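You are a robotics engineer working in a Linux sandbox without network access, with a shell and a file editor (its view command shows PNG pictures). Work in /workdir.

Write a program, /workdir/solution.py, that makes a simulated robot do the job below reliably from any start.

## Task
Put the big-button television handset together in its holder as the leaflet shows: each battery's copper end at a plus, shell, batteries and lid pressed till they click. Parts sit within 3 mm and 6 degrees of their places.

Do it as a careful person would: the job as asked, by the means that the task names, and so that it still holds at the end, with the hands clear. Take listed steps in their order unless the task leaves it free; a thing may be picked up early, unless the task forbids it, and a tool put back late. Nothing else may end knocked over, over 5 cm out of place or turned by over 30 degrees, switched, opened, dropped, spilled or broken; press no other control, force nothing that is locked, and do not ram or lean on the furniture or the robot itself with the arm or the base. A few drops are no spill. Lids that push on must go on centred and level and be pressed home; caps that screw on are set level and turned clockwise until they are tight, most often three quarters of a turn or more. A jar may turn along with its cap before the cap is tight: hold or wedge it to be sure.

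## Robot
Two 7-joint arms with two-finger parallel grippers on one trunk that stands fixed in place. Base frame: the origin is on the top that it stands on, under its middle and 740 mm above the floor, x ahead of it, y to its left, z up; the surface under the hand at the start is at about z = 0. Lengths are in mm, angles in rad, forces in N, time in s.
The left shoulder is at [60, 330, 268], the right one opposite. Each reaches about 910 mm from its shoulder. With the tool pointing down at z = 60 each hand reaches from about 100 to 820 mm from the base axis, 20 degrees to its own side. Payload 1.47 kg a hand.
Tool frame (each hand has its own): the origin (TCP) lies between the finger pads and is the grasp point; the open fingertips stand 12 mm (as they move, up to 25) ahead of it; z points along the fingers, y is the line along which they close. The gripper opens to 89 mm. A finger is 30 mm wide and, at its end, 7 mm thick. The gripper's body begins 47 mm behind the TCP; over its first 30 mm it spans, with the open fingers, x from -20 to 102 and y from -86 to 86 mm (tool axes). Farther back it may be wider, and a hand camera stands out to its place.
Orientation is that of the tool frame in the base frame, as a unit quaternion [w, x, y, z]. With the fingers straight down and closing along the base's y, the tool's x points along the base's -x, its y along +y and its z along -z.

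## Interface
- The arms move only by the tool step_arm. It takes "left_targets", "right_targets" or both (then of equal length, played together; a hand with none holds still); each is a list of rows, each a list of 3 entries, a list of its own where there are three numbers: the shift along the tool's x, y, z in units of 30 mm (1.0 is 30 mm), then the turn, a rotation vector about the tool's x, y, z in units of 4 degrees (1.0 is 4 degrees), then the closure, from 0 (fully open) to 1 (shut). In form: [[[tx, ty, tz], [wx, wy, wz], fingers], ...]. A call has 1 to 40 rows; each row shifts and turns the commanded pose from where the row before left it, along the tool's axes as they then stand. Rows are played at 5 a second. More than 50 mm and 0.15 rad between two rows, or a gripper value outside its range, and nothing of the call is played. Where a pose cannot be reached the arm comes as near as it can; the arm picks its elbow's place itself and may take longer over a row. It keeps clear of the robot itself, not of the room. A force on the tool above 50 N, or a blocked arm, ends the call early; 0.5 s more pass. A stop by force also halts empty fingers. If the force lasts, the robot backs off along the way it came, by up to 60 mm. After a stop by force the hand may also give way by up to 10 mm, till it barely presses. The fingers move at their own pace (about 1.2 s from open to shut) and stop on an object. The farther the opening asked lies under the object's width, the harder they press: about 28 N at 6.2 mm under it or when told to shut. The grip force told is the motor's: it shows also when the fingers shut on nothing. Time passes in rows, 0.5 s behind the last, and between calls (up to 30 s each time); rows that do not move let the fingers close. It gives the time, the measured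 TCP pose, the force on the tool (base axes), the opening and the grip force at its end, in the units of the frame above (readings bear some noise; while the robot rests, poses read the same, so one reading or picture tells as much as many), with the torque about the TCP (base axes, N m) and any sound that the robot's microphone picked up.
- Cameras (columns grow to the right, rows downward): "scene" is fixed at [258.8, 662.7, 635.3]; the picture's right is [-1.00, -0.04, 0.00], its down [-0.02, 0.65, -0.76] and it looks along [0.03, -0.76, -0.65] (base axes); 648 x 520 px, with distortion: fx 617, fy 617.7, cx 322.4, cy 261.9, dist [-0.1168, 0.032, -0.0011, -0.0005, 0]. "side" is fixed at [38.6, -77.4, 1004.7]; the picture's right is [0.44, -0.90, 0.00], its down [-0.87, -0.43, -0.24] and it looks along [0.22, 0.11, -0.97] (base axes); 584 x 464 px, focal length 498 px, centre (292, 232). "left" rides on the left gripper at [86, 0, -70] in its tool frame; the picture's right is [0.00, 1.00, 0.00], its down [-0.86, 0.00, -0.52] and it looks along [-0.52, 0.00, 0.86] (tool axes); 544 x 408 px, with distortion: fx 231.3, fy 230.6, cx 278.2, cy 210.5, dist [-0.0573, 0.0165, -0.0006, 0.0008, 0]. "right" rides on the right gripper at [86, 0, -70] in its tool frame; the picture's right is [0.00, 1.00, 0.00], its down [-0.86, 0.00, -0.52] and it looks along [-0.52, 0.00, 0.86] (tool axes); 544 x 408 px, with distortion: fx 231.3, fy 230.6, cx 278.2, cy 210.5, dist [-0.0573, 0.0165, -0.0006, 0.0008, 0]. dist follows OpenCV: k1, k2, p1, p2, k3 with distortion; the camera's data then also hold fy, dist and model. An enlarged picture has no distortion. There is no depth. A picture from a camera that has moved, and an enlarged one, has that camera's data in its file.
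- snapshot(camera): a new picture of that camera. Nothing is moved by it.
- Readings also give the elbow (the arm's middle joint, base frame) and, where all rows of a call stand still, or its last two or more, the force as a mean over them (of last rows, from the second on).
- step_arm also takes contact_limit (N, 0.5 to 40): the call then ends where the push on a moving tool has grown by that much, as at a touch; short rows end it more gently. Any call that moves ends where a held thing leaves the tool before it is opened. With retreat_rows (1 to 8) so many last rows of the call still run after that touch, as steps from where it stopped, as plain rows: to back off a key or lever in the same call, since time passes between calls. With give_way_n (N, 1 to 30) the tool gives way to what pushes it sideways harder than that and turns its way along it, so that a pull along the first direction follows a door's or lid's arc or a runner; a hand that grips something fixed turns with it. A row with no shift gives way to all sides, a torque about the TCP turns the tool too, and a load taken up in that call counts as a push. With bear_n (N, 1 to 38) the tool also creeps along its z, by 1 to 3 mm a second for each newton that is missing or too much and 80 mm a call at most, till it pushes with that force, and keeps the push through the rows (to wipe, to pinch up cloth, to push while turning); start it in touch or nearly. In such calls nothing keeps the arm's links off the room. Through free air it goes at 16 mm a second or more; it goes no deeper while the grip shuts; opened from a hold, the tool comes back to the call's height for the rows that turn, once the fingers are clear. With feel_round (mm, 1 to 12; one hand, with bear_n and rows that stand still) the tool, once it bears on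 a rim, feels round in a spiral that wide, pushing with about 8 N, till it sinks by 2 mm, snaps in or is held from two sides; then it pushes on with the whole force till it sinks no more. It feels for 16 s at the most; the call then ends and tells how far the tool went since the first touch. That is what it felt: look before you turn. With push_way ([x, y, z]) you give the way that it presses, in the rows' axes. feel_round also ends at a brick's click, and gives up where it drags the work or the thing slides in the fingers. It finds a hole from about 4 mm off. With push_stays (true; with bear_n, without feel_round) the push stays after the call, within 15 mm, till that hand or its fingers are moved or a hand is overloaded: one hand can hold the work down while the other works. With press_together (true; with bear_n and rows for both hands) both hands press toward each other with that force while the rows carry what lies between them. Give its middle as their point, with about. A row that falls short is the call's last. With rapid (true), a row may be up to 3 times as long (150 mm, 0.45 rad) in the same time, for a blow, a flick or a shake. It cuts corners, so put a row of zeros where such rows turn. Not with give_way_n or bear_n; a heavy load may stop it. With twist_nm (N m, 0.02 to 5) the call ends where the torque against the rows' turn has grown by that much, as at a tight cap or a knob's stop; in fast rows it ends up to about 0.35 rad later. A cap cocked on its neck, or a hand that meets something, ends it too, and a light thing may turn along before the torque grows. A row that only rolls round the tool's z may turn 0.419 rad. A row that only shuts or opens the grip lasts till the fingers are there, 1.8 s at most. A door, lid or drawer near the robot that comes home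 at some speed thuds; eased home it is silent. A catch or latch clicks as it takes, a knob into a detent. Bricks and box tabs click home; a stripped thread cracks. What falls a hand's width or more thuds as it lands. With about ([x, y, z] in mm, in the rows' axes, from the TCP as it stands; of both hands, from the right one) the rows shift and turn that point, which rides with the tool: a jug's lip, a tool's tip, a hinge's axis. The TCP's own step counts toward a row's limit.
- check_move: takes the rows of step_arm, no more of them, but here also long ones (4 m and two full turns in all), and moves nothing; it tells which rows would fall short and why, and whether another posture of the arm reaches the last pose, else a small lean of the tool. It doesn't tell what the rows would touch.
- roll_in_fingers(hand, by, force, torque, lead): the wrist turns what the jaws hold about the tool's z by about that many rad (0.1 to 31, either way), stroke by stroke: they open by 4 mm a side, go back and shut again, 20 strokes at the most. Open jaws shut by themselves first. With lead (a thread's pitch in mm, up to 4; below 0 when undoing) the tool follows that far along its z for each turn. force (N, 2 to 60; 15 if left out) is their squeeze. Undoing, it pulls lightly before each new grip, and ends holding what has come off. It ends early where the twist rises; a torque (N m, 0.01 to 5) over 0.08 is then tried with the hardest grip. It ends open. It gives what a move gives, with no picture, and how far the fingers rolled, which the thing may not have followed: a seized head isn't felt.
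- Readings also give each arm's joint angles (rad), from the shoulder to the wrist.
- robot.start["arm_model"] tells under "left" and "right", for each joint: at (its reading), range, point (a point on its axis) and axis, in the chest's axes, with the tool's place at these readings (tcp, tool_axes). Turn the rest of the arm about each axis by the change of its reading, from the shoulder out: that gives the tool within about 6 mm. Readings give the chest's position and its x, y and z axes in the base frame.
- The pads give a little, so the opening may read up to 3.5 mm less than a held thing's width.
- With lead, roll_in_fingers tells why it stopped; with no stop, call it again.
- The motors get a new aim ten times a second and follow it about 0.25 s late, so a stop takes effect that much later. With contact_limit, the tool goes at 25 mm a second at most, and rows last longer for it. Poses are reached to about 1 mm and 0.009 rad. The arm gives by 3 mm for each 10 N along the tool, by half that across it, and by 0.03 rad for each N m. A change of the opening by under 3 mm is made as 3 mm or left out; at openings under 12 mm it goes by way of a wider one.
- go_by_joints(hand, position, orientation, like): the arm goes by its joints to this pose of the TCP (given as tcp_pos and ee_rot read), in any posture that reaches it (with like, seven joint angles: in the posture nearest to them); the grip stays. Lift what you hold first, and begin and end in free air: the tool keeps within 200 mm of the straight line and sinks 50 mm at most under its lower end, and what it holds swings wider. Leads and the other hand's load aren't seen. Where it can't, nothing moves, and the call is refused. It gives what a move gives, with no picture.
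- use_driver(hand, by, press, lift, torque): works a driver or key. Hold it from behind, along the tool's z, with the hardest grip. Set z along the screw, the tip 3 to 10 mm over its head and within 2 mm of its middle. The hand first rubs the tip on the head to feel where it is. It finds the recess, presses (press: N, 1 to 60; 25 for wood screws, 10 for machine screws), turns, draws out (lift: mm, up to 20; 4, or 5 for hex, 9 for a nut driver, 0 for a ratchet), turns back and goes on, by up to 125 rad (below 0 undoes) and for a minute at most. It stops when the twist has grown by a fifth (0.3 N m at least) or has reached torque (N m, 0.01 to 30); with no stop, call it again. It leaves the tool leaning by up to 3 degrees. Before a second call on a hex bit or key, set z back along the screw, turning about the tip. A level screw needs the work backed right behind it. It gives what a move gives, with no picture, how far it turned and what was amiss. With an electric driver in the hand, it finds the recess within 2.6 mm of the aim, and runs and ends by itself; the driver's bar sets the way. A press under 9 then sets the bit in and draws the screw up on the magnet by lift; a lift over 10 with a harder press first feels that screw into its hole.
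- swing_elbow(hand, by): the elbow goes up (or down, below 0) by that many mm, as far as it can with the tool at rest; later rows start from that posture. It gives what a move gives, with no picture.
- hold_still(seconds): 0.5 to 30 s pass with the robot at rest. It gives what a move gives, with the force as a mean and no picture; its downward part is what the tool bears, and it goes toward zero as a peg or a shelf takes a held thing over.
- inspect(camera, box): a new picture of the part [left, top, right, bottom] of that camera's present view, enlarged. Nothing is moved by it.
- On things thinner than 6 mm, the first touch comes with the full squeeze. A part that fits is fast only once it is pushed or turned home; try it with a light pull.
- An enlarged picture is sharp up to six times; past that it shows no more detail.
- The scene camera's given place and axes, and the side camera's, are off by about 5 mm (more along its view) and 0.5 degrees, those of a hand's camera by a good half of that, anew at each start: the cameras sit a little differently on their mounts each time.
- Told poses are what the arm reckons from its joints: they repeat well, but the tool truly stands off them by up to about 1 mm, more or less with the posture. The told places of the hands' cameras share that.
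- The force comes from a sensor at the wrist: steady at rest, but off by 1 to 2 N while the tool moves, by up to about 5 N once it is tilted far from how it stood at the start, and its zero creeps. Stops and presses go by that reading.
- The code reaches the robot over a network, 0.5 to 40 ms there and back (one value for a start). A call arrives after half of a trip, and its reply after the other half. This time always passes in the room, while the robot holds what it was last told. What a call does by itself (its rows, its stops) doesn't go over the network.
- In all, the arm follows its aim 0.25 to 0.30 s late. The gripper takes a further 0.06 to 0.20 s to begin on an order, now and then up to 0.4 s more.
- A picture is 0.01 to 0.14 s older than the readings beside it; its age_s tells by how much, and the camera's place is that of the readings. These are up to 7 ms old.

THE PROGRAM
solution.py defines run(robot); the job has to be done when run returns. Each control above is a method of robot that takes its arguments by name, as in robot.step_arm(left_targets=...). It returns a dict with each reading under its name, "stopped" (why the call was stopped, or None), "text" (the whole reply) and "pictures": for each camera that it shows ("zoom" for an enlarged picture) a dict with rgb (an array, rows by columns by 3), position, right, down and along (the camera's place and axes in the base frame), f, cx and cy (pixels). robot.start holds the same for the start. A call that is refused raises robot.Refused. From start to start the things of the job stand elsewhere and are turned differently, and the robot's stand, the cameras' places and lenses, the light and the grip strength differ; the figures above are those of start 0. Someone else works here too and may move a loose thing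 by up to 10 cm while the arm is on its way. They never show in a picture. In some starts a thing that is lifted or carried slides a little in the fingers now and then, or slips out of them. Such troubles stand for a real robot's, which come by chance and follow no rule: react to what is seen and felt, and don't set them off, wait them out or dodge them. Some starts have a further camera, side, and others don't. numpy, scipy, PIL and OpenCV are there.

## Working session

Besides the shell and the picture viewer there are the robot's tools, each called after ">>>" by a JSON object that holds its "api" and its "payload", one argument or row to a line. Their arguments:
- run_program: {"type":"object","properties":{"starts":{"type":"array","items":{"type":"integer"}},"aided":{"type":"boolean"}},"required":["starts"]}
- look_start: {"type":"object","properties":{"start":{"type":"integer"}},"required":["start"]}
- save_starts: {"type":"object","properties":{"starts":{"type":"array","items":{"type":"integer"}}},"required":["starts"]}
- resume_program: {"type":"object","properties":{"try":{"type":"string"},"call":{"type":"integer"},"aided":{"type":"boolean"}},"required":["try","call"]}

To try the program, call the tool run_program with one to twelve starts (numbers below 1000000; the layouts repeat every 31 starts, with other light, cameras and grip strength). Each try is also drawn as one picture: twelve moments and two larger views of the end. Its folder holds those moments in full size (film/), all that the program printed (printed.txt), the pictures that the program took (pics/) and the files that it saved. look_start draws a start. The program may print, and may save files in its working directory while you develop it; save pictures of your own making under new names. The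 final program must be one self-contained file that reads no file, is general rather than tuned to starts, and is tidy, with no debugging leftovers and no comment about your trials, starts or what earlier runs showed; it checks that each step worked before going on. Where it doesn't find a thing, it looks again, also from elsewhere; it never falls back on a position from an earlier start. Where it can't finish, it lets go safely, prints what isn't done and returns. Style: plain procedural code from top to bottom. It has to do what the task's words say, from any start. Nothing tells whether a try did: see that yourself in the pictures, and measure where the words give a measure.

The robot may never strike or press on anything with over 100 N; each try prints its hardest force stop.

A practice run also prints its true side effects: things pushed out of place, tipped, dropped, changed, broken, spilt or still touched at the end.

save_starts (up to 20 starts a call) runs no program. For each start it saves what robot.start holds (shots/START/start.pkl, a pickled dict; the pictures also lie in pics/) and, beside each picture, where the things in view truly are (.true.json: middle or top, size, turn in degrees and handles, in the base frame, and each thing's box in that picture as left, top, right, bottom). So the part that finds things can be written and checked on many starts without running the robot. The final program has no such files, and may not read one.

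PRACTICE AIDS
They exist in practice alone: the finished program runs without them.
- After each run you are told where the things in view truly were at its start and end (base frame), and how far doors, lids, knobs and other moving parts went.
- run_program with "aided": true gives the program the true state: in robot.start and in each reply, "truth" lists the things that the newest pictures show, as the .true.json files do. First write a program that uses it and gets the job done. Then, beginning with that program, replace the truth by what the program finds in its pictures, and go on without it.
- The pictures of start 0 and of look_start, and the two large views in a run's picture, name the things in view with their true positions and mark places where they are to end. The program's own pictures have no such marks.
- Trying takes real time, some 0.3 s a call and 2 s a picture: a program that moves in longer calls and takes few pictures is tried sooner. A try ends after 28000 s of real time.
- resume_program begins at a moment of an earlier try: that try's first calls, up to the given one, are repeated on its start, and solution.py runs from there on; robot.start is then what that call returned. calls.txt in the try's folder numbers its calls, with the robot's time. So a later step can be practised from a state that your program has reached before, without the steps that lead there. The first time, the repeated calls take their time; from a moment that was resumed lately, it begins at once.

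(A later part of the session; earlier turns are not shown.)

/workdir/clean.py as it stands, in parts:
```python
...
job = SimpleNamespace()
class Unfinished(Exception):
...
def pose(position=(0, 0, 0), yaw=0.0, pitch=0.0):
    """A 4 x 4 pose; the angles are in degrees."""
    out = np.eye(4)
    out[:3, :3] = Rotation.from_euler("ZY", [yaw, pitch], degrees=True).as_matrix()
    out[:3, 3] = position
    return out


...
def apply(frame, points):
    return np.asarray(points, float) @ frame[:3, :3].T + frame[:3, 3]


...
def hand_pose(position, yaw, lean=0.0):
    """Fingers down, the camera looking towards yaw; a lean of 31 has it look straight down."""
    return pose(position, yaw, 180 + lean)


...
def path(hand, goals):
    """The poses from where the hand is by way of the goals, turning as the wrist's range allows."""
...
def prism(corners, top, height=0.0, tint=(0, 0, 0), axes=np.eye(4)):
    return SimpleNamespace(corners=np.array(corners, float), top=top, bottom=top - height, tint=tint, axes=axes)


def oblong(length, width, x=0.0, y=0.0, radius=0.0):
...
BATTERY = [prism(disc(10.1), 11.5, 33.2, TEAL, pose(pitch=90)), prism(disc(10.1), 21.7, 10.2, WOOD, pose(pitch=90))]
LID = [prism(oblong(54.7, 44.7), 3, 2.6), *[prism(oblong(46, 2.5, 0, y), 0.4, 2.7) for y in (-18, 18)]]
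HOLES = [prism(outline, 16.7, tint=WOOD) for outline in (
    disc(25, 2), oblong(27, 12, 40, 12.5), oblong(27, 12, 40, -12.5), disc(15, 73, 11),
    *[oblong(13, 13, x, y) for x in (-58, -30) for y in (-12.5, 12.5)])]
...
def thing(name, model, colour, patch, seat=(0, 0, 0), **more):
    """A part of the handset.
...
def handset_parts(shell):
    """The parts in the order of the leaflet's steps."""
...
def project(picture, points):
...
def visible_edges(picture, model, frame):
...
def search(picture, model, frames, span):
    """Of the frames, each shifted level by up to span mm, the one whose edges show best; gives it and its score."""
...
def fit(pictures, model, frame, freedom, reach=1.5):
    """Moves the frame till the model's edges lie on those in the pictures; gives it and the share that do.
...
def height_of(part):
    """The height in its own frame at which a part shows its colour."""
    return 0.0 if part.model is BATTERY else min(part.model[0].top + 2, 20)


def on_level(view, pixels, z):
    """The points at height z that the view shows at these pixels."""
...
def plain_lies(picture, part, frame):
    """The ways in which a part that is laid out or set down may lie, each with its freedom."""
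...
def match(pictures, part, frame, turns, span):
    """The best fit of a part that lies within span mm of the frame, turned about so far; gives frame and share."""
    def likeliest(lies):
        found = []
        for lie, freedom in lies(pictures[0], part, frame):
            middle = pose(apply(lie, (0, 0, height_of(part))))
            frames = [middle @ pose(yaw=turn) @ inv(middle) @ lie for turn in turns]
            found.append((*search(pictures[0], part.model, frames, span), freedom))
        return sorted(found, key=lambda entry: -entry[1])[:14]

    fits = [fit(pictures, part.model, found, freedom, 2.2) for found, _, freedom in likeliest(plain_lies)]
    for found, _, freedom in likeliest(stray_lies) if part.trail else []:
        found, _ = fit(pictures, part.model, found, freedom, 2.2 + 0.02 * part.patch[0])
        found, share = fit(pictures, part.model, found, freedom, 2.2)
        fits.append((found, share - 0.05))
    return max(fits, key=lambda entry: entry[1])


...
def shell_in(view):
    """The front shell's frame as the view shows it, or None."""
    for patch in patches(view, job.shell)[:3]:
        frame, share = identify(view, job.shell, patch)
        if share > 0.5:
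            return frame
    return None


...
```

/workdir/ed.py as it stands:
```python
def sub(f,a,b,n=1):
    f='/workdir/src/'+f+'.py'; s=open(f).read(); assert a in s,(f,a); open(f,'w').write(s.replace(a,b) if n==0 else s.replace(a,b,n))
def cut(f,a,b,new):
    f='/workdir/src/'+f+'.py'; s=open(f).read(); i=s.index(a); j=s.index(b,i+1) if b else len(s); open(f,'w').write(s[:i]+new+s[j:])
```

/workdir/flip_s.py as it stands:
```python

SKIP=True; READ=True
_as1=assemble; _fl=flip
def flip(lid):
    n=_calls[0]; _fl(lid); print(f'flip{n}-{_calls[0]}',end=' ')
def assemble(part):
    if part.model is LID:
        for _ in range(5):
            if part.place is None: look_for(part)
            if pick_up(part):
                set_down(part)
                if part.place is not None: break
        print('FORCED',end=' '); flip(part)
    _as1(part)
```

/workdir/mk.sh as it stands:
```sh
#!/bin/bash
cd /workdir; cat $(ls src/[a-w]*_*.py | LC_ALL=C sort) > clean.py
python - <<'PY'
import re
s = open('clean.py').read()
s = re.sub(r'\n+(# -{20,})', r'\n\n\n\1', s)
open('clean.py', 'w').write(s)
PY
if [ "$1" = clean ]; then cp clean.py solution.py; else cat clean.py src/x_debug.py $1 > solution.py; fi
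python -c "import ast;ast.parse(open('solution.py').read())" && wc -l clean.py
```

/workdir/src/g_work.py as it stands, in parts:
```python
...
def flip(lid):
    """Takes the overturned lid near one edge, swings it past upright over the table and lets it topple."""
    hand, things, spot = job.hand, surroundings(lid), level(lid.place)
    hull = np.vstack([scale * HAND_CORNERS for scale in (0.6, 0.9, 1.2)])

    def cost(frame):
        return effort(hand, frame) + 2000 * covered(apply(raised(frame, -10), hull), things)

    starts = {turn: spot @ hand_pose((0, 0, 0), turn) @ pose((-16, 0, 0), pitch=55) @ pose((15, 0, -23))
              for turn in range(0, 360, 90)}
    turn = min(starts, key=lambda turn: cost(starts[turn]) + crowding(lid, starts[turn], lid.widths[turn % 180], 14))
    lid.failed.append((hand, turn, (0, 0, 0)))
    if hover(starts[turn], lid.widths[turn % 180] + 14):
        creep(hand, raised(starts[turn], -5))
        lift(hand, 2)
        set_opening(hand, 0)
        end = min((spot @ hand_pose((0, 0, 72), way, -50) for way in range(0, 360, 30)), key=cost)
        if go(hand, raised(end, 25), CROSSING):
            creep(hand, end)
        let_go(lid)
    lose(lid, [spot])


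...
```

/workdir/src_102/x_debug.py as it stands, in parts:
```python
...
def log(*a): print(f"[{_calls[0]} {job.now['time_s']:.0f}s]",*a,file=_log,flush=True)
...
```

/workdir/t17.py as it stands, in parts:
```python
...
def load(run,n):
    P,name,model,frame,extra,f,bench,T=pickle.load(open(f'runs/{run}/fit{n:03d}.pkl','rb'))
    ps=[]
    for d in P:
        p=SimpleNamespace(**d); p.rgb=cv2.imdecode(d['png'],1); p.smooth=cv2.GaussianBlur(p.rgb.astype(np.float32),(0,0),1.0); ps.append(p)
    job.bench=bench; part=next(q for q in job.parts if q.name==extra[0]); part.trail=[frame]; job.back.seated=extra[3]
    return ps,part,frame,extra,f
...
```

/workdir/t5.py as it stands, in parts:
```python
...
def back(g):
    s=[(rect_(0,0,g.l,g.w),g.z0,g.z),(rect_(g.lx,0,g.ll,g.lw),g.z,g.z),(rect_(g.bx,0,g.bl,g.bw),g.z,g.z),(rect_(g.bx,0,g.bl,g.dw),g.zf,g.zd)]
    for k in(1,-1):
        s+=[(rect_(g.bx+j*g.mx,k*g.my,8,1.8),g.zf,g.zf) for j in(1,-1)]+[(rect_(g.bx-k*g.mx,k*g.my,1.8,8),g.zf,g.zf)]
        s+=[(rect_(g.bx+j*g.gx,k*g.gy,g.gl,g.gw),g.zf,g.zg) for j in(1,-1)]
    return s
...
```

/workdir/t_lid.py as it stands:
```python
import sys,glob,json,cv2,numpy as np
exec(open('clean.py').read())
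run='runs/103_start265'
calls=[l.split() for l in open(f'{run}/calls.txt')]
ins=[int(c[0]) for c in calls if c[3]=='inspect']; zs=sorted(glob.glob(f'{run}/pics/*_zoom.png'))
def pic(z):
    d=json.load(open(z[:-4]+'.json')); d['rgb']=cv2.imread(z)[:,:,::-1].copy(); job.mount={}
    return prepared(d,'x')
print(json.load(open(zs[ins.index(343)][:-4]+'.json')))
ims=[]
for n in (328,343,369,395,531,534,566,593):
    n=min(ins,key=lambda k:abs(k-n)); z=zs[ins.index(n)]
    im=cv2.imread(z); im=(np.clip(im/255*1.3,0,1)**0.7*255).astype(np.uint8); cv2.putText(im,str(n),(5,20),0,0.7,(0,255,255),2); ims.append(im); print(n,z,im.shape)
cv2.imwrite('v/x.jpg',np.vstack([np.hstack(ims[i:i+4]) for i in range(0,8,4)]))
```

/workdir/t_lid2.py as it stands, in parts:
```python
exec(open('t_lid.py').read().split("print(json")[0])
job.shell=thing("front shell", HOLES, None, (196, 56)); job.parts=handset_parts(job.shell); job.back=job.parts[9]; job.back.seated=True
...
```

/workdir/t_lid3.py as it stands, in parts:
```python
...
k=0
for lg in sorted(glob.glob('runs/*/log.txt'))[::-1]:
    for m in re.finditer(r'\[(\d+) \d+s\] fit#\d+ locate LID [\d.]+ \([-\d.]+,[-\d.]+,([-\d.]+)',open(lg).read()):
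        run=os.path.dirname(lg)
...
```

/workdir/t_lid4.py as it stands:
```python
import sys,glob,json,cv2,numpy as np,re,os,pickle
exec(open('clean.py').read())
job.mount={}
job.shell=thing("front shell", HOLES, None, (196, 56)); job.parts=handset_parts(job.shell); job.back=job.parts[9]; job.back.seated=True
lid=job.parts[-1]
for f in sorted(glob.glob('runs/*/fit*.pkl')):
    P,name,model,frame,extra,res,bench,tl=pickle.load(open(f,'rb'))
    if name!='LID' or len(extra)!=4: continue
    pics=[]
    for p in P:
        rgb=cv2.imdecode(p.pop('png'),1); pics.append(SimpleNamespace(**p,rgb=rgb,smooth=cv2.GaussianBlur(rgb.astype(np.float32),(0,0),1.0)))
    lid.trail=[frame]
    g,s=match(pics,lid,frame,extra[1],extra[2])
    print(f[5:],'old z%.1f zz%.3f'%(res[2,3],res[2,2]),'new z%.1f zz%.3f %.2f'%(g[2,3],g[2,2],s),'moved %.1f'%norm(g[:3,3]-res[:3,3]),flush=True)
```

```bash
cd /workdir; python - <<'EOF'
from ed import *
sub('g_work','''    starts = {turn: spot @ hand_pose((0, 0, 0), turn) @ pose((-16, 0, 0), pitch=55) @ pose((15, 0, -23))
              for turn in range(0, 360, 90)}
''','''    starts = {turn: spot @ pose(yaw=turn) @ hand_pose((16, 0, 0), 0, 55) @ pose((15, 0, -23))
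              for turn in range(0, 360, 90)}
''')
EOF
./mk.sh; sed -i "s/    P,name,model,frame,extra,res,bench,tl=pickle.load(open(f,'rb'))/    D=pickle.load(open(f,'rb'))\n    if len(D)!=8: continue\n    P,name,model,frame,extra,res,bench,tl=D/" t_lid4.py; timeout 550 python t_lid4.py > t_lid4.txt; wc -l t_lid4.txt; awk '$NF>0.3' t_lid4.txt
```

```text
1389 clean.py
163 t_lid4.txt
031_start32/fit129.pkl old z29.6 zz0.921 new z52.4 zz0.842 0.49 moved 30.9
031_start32/fit130.pkl old z12.5 zz0.769 new z5.5 zz0.913 0.50 moved 13.4
031_start32/fit131.pkl old z53.3 zz0.941 new z44.9 zz0.739 0.74 moved 15.0
031_start32/fit132.pkl old z38.8 zz0.846 new z38.3 zz0.732 0.63 moved 1.7
031_start32/fit133.pkl old z49.6 zz0.912 new z21.0 zz0.758 0.63 moved 38.0
034_start31/fit174.pkl old z21.6 zz0.994 new z-5.6 zz0.898 0.71 moved 41.2
034_start31/fit175.pkl old z29.5 zz0.998 new z11.5 zz0.894 0.67 moved 23.1
034_start31/fit181.pkl old z25.4 zz0.939 new z12.8 zz0.933 0.66 moved 15.6
034_start31/fit184.pkl old z17.0 zz0.948 new z13.1 zz0.933 0.69 moved 5.4
034_start31/fit186.pkl old z4.9 zz1.000 new z50.3 zz0.924 0.74 moved 55.3
054_start108/fit128.pkl old z4.7 zz0.904 new z48.0 zz0.819 0.38 moved 74.9
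054_start108/fit130.pkl old z5.8 zz0.871 new z44.7 zz0.958 0.43 moved 93.6
054_start108/fit131.pkl old z28.5 zz0.960 new z46.1 zz0.843 0.46 moved 35.8
054_start108/fit133.pkl old z25.8 zz0.926 new z16.6 zz0.962 0.41 moved 41.9
054_start108/fit134.pkl old z17.8 zz1.000 new z3.4 zz-1.000 0.06 moved 19.7
054_start108/fit135.pkl old z5.9 zz0.723 new z3.7 zz1.000 0.43 moved 23.0
057_start122/fit129.pkl old z17.8 zz1.000 new z18.2 zz1.000 0.84 moved 1.0
061_start135/fit032.pkl old z17.8 zz1.000 new z25.5 zz0.999 0.60 moved 7.9
061_start135/fit049.pkl old z3.7 zz1.000 new z7.6 zz0.983 0.60 moved 3.9
061_start135/fit050.pkl old z17.8 zz1.000 new z26.0 zz0.983 0.65 moved 8.3
061_start135/fit053.pkl old z17.8 zz1.000 new z21.0 zz1.000 0.91 moved 3.9
061_start135/fit111.pkl old z17.9 zz1.000 new z19.1 zz1.000 0.86 moved 1.5
063_start145/fit132.pkl old z5.4 zz0.749 new z13.9 zz0.941 0.41 moved 13.8
064_start155/fit115.pkl old z44.6 zz0.960 new z3.3 zz-1.000 0.08 moved 54.1
064_start155/fit121.pkl old z31.3 zz0.789 new z48.8 zz0.920 0.33 moved 32.3
064_start155/fit122.pkl old z14.0 zz0.927 new z17.0 zz0.948 0.65 moved 3.9
064_start155/fit123.pkl old z3.1 zz0.903 new z3.7 zz1.000 0.00 moved 9.4
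079_start181/fit127.pkl old z17.1 zz0.802 new z47.2 zz0.907 0.43 moved 52.8
079_start181/fit131.pkl old z45.3 zz0.699 new z14.4 zz0.958 0.20 moved 57.0
079_start181/fit132.pkl old z46.2 zz0.778 new z26.7 zz0.931 0.34 moved 19.8
079_start181/fit133.pkl old z4.5 zz0.884 new z48.8 zz0.794 0.36 moved 72.3
094_start3/fit147.pkl old z44.7 zz0.871 new z3.8 zz0.943 0.31 moved 93.8
094_start8/fit145.pkl old z46.0 zz0.760 new z44.9 zz0.997 0.72 moved 1.2
094_start8/fit146.pkl old z29.9 zz0.574 new z5.4 zz0.705 0.56 moved 58.2
094_start8/fit147.pkl old z4.7 zz0.772 new z5.3 zz0.739 0.13 moved 2.5
094_start8/fit148.pkl old z15.9 zz0.890 new z4.8 zz0.898 0.38 moved 30.1
101_start181/fit134.pkl old z17.8 zz1.000 new z3.4 zz-1.000 0.00 moved 20.1
101_start181/fit135.pkl old z14.1 zz0.877 new z46.6 zz0.779 0.26 moved 41.5
101_start181/fit139.pkl old z17.8 zz1.000 new z31.3 zz0.817 0.35 moved 28.4
101_start181/fit140.pkl old z27.4 zz0.947 new z0.5 zz1.000 0.41 moved 45.9
101_start181/fit141.pkl old z30.2 zz0.900 new z19.1 zz0.921 0.45 moved 19.9
101_start181/fit143.pkl old z14.1 zz0.905 new z6.1 zz0.920 0.62 moved 9.4
104_start235/fit007.pkl old z0.4 zz1.000 new z3.5 zz-1.000 0.69 moved 3.3
104_start235/fit011.pkl old z0.5 zz1.000 new z3.7 zz-1.000 0.68 moved 3.3
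104_start235/fit012.pkl old z7.3 zz0.960 new z4.1 zz-1.000 0.89 moved 6.9
```

```bash
cd /workdir; cat > t_lid5.py <<'EOF'
import sys,glob,json,cv2,numpy as np,re,os,pickle
exec(open('clean.py').read())
job.mount={}
job.shell=thing("front shell", HOLES, None, (196, 56)); job.parts=handset_parts(job.shell); job.back=job.parts[9]; job.back.seated=True
lid=job.parts[-1]
S=[]
for n in range(6,14):
    P,name,model,frame,extra,res,bench,tl=pickle.load(open(f'runs/104_start235/fit{n:03d}.pkl','rb'))
    p=P[0]; rgb=cv2.imdecode(p.pop('png'),1); p=SimpleNamespace(**p,rgb=rgb,smooth=cv2.GaussianBlur(rgb.astype(np.float32),(0,0),1.0))
    f=bench@pose((-11.8,-108.3,3.4),178.7,180); f,_=search(p,LID,[f],3); f,s=fit([p],LID,f,(5,5,1,.01,1,10),2.2); S.append((p,f))
exec("def"+open('t_lid.py').read().split("def")[1].split("print(json")[0].replace("; job.mount={}",""))
run='runs/103_start265'; calls=[l.split() for l in open(f'{run}/calls.txt')]
ins=[int(c[0]) for c in calls if c[3]=='inspect']; zs=sorted(glob.glob(f'{run}/pics/*_zoom.png'))
for n in (343,444,531,534,549,593,611):
    n=min(ins,key=lambda k:abs(k-n)); p=pic(zs[ins.index(n)]); c=on_level(p,[(272,205)],3)[0]
    f,_=search(p,LID,[pose((*c[:2],3.4),y,180) for y in range(0,180,3)],10); f,s=fit([p],LID,f,(5,5,1,.01,1,10),2.2); S.append((p,f))
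res=[]
for L,w,y,top,bot in product((45,46),(2,2.5,3),(17.75,18,18.25),(0.4,0),(-2,-2.5,-3,-3.7)):
    M=[LID[0]]+[prism(oblong(L,w,0,s*y),top,top-bot) for s in(-1,1)]
    sh=[fit([p],M,f,(5,5,1.15,.01,1.1,10),1.0)[1] for p,f in S]
    res.append((round(np.mean(sh),3),L,w,y,top,bot,np.round(sh,2).tolist()))
for r in sorted(res)[::-1][:8]: print(r)
print(np.round([fit([p],LID,f,(5,5,1.15,.01,1.1,10),1.0)[1] for p,f in S],2))
ims=[]
for p,f in S[:4]:
    im=(np.clip(p.rgb[:,:,::-1]/255*1.3,0,1)**0.7*255).astype(np.uint8).copy(); im=cv2.resize(im,None,fx=2,fy=2)
    for u in project(p,apply(f,visible_edges(p,LID,f)[0])): cv2.circle(im,tuple(np.round(u*8+2).astype(int).tolist()),5,(0,255,255),-1,cv2.LINE_AA,2)
    ims.append(im[100:700,200:900])
cv2.imwrite('v/x.jpg',np.vstack([np.hstack(ims[:2]),np.hstack(ims[2:])]))
EOF
python t_lid5.py
```

```text
(np.float64(0.726), 46, 3, 17.75, 0, -3, [0.71, 0.73, 0.91, 0.75, 0.78, 0.75, 0.9, 0.77, 0.45, 0.48, 0.67, 0.73, 0.47, 0.92, 0.85])
(np.float64(0.712), 46, 3, 17.75, 0.4, -2.5, [0.8, 0.75, 0.89, 0.76, 0.73, 0.74, 0.83, 0.73, 0.44, 0.44, 0.63, 0.63, 0.49, 0.91, 0.9])
(np.float64(0.704), 46, 3, 17.75, 0, -2.5, [0.75, 0.73, 0.89, 0.7, 0.73, 0.69, 0.89, 0.73, 0.44, 0.44, 0.63, 0.63, 0.51, 0.91, 0.89])
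(np.float64(0.699), 46, 3, 17.75, 0.4, -3, [0.66, 0.75, 0.9, 0.72, 0.8, 0.69, 0.9, 0.72, 0.44, 0.48, 0.63, 0.69, 0.47, 0.92, 0.7])
(np.float64(0.696), 46, 2.5, 17.75, 0, -3, [0.72, 0.75, 0.86, 0.79, 0.75, 0.8, 0.86, 0.79, 0.53, 0.48, 0.71, 0.62, 0.52, 0.81, 0.45])
(np.float64(0.694), 46, 2.5, 17.75, 0.4, -2.5, [0.66, 0.67, 0.9, 0.71, 0.77, 0.72, 0.8, 0.74, 0.55, 0.48, 0.66, 0.56, 0.55, 0.83, 0.81])
(np.float64(0.691), 46, 2.5, 18, 0.4, -3, [0.73, 0.81, 0.77, 0.85, 0.73, 0.84, 0.84, 0.86, 0.56, 0.42, 0.62, 0.68, 0.5, 0.66, 0.49])
(np.float64(0.684), 46, 2.5, 18, 0, -3, [0.79, 0.75, 0.76, 0.83, 0.75, 0.79, 0.85, 0.85, 0.58, 0.43, 0.59, 0.66, 0.46, 0.67, 0.47])
[0.79 0.69 0.76 0.69 0.73 0.68 0.89 0.68 0.62 0.49 0.57 0.61 0.51 0.67
 0.58]
```

View /workdir/v/x.jpg

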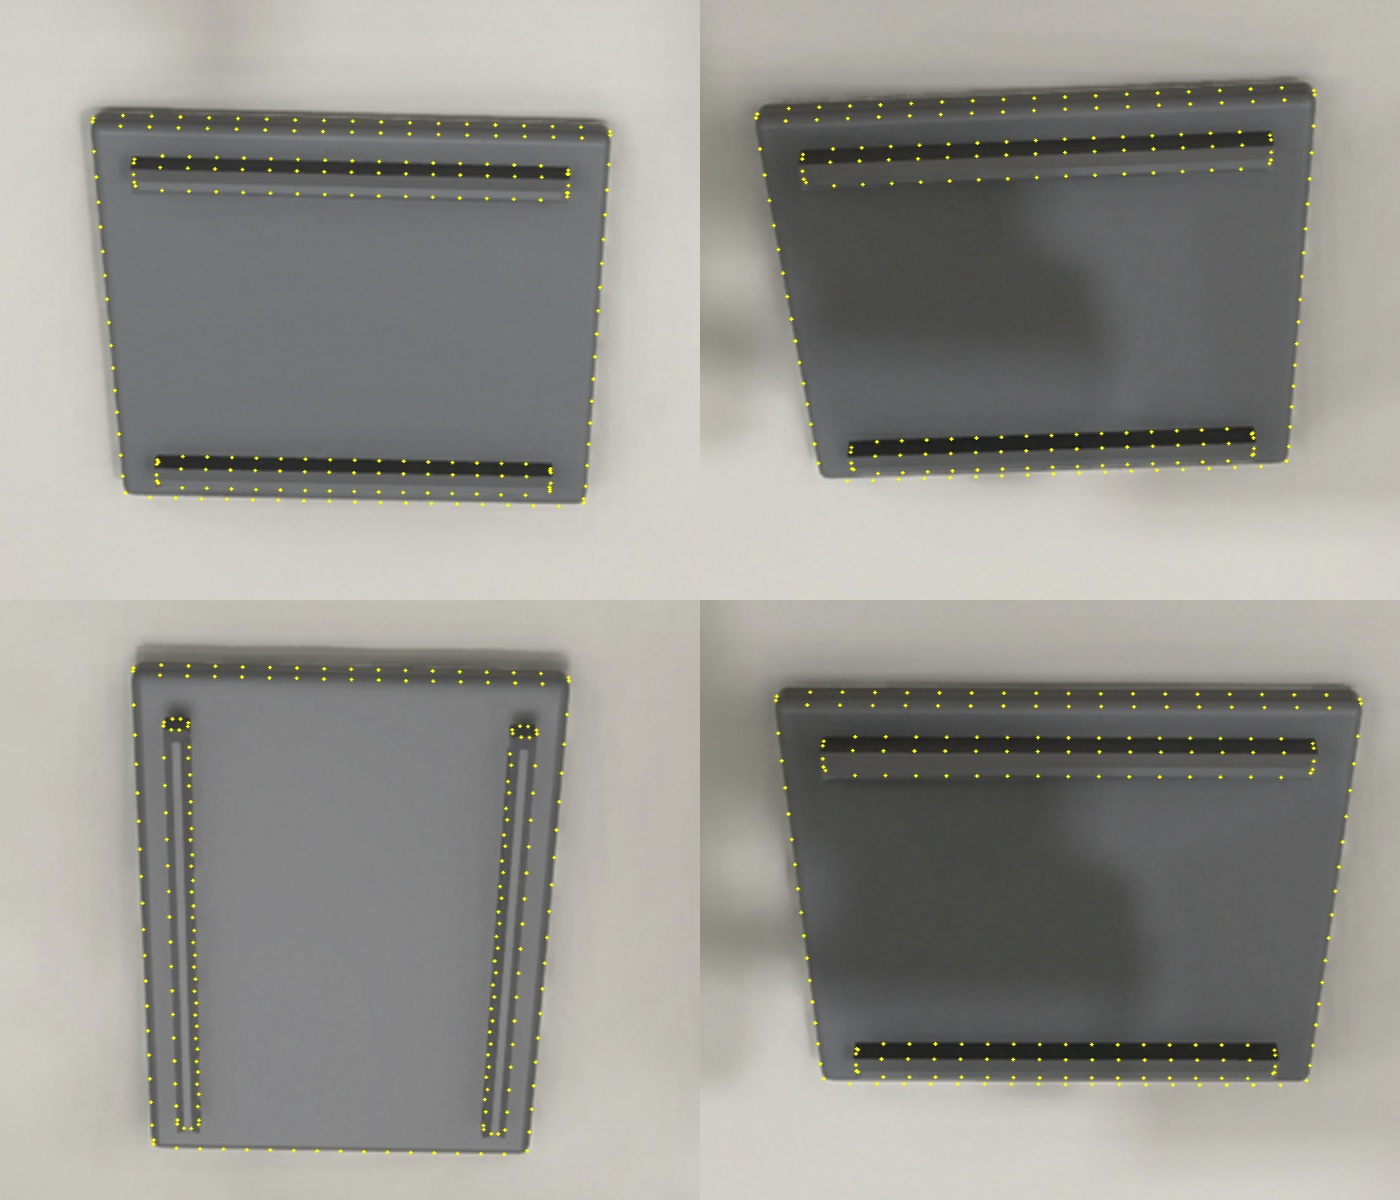

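```bash
cd /workdir; python - <<'EOF'
from ed import *
sub('bb_models','prism(oblong(46, 2.5, 0, y), 0.4, 2.7) for y in (-18, 18)','prism(oblong(46, 3, 0, y), 0, 2.8) for y in (-17.8, 17.8)')
sub('e_find','''    for found, _, freedom in likeliest(stray_lies) if part.trail else []:
''','''    # The overturned lid shows twice as many edges as the upright one, so the same share of them is worth more.
    fits = [(found, share * (1.25 if found[2, 2] < 0 else 1)) for found, share in fits]
    for found, _, freedom in likeliest(stray_lies) if part.trail else []:
''')
EOF
./mk.sh; cat > t_lid6.py <<'EOF'
import sys,glob,json,cv2,numpy as np,re,os,pickle
exec(open('clean.py').read())
job.mount={}
job.shell=thing("front shell", HOLES, None, (196, 56)); job.parts=handset_parts(job.shell); job.back=job.parts[9]; job.back.seated=True
lid=job.parts[-1]
def plain(pics,frame,turns,span):
    out=[]
    for lie,freedom in plain_lies(pics[0],lid,frame):
        middle = pose(apply(lie, (0, 0, height_of(lid))))
        g,_=search(pics[0],LID,[middle @ pose(yaw=turn) @ inv(middle) @ lie for turn in turns],span); out.append(fit(pics,LID,g,freedom,2.2)[1])
    return max(out[:2]),out[2]*1.25
for f in sorted(glob.glob('runs/*/fit*.pkl')):
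    D=pickle.load(open(f,'rb'))
    if len(D)!=8: continue
    P,name,model,frame,extra,res,bench,tl=D
    if name!='LID' or len(extra)!=4: continue
    pics=[]
    for p in P:
        rgb=cv2.imdecode(p.pop('png'),1); pics.append(SimpleNamespace(**p,rgb=rgb,smooth=cv2.GaussianBlur(rgb.astype(np.float32),(0,0),1.0)))
    print(f[5:],'%.2f %.2f'%plain(pics,frame,extra[1],extra[2]),flush=True)
exec("def"+open('t_lid.py').read().split("def")[1].split("print(json")[0].replace("; job.mount={}",""))
def test(run,n,z0):
    calls=[l.split() for l in open(f'{run}/calls.txt')]
    ins=[int(c[0]) for c in calls if c[3]=='inspect']; zs=sorted(glob.glob(f'{run}/pics/*_zoom.png'))
    if len(ins)!=len(zs): return
    n=min(ins,key=lambda k:abs(k-n)); p=pic(zs[ins.index(n)])
    c=on_level(p,[(272,205)],z0+5)[0]
    f,_=search(p,LID,[pose((*c[:2],z0),y) for y in range(0,180,3)],10)
    print(run,n,'%.2f %.2f'%plain([p],f,(-4,0,4),7),flush=True)
for n in (343,369,395,421,444,467,490,513,531,534,549,593,611): test('runs/103_start265',n,3.7)
k=0
for lg in sorted(glob.glob('runs/*/log.txt'))[::-1][1:]:
    for m in re.finditer(r'\[(\d+) \d+s\] fit#\d+ locate LID [\d.]+ \([-\d.]+,[-\d.]+,([-\d.]+)',open(lg).read()):
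        run=os.path.dirname(lg)
        if os.path.exists(run+'/pics'): test(run,int(m[1]),float(m[2])); k+=1
    if k>120: break
EOF
timeout 550 python t_lid6.py > t_lid6.txt; wc -l t_lid6.txt; awk '$NF>0.42' t_lid6.txt
```

```text
1391 clean.py
295 t_lid6.txt
031_start32/fit133.pkl 0.47 0.50
034_start31/fit175.pkl 0.60 0.49
034_start31/fit177.pkl 0.83 0.45
034_start31/fit187.pkl 0.57 0.50
034_start31/fit188.pkl 0.89 0.46
034_start34/fit125.pkl 0.55 0.53
043_start72/fit188.pkl 0.49 0.50
045_start123/fit109.pkl 0.61 0.49
057_start119/fit131.pkl 0.63 0.49
061_start128/fit158.pkl 0.47 0.54
061_start128/fit159.pkl 0.43 0.43
061_start128/fit162.pkl 1.00 0.45
064_start155/fit122.pkl 0.57 0.43
094_start3/fit148.pkl 0.27 0.50
094_start8/fit146.pkl 0.46 0.58
104_start235/fit006.pkl 0.59 0.95
104_start235/fit007.pkl 0.58 0.93
104_start235/fit008.pkl 0.76 1.14
104_start235/fit009.pkl 0.68 0.59
104_start235/fit010.pkl 0.58 0.92
104_start235/fit011.pkl 0.62 0.95
104_start235/fit012.pkl 0.76 1.13
104_start235/fit013.pkl 0.67 0.54
104_start235/fit019.pkl 0.77 0.54
104_start235/fit020.pkl 0.82 0.46
104_start235/fit022.pkl 0.63 0.46
runs/103_start265 343 0.48 0.97
runs/103_start265 369 0.65 0.94
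runs/103_start265 395 0.52 0.91
runs/103_start265 421 0.64 0.93
runs/103_start265 444 0.48 0.62
runs/103_start265 467 0.67 0.91
runs/103_start265 490 0.54 0.69
runs/103_start265 513 0.50 0.60
runs/103_start265 531 0.72 0.72
runs/103_start265 534 0.68 0.88
runs/103_start265 549 0.64 0.91
runs/103_start265 593 0.49 1.15
runs/103_start265 611 0.67 1.08
runs/061_start128 448 0.52 0.44
```

```bash
cd /workdir; echo "QUIET=True" >> flip_s.py; ./mk.sh flip_s.py
```

```text
1391 clean.py
```

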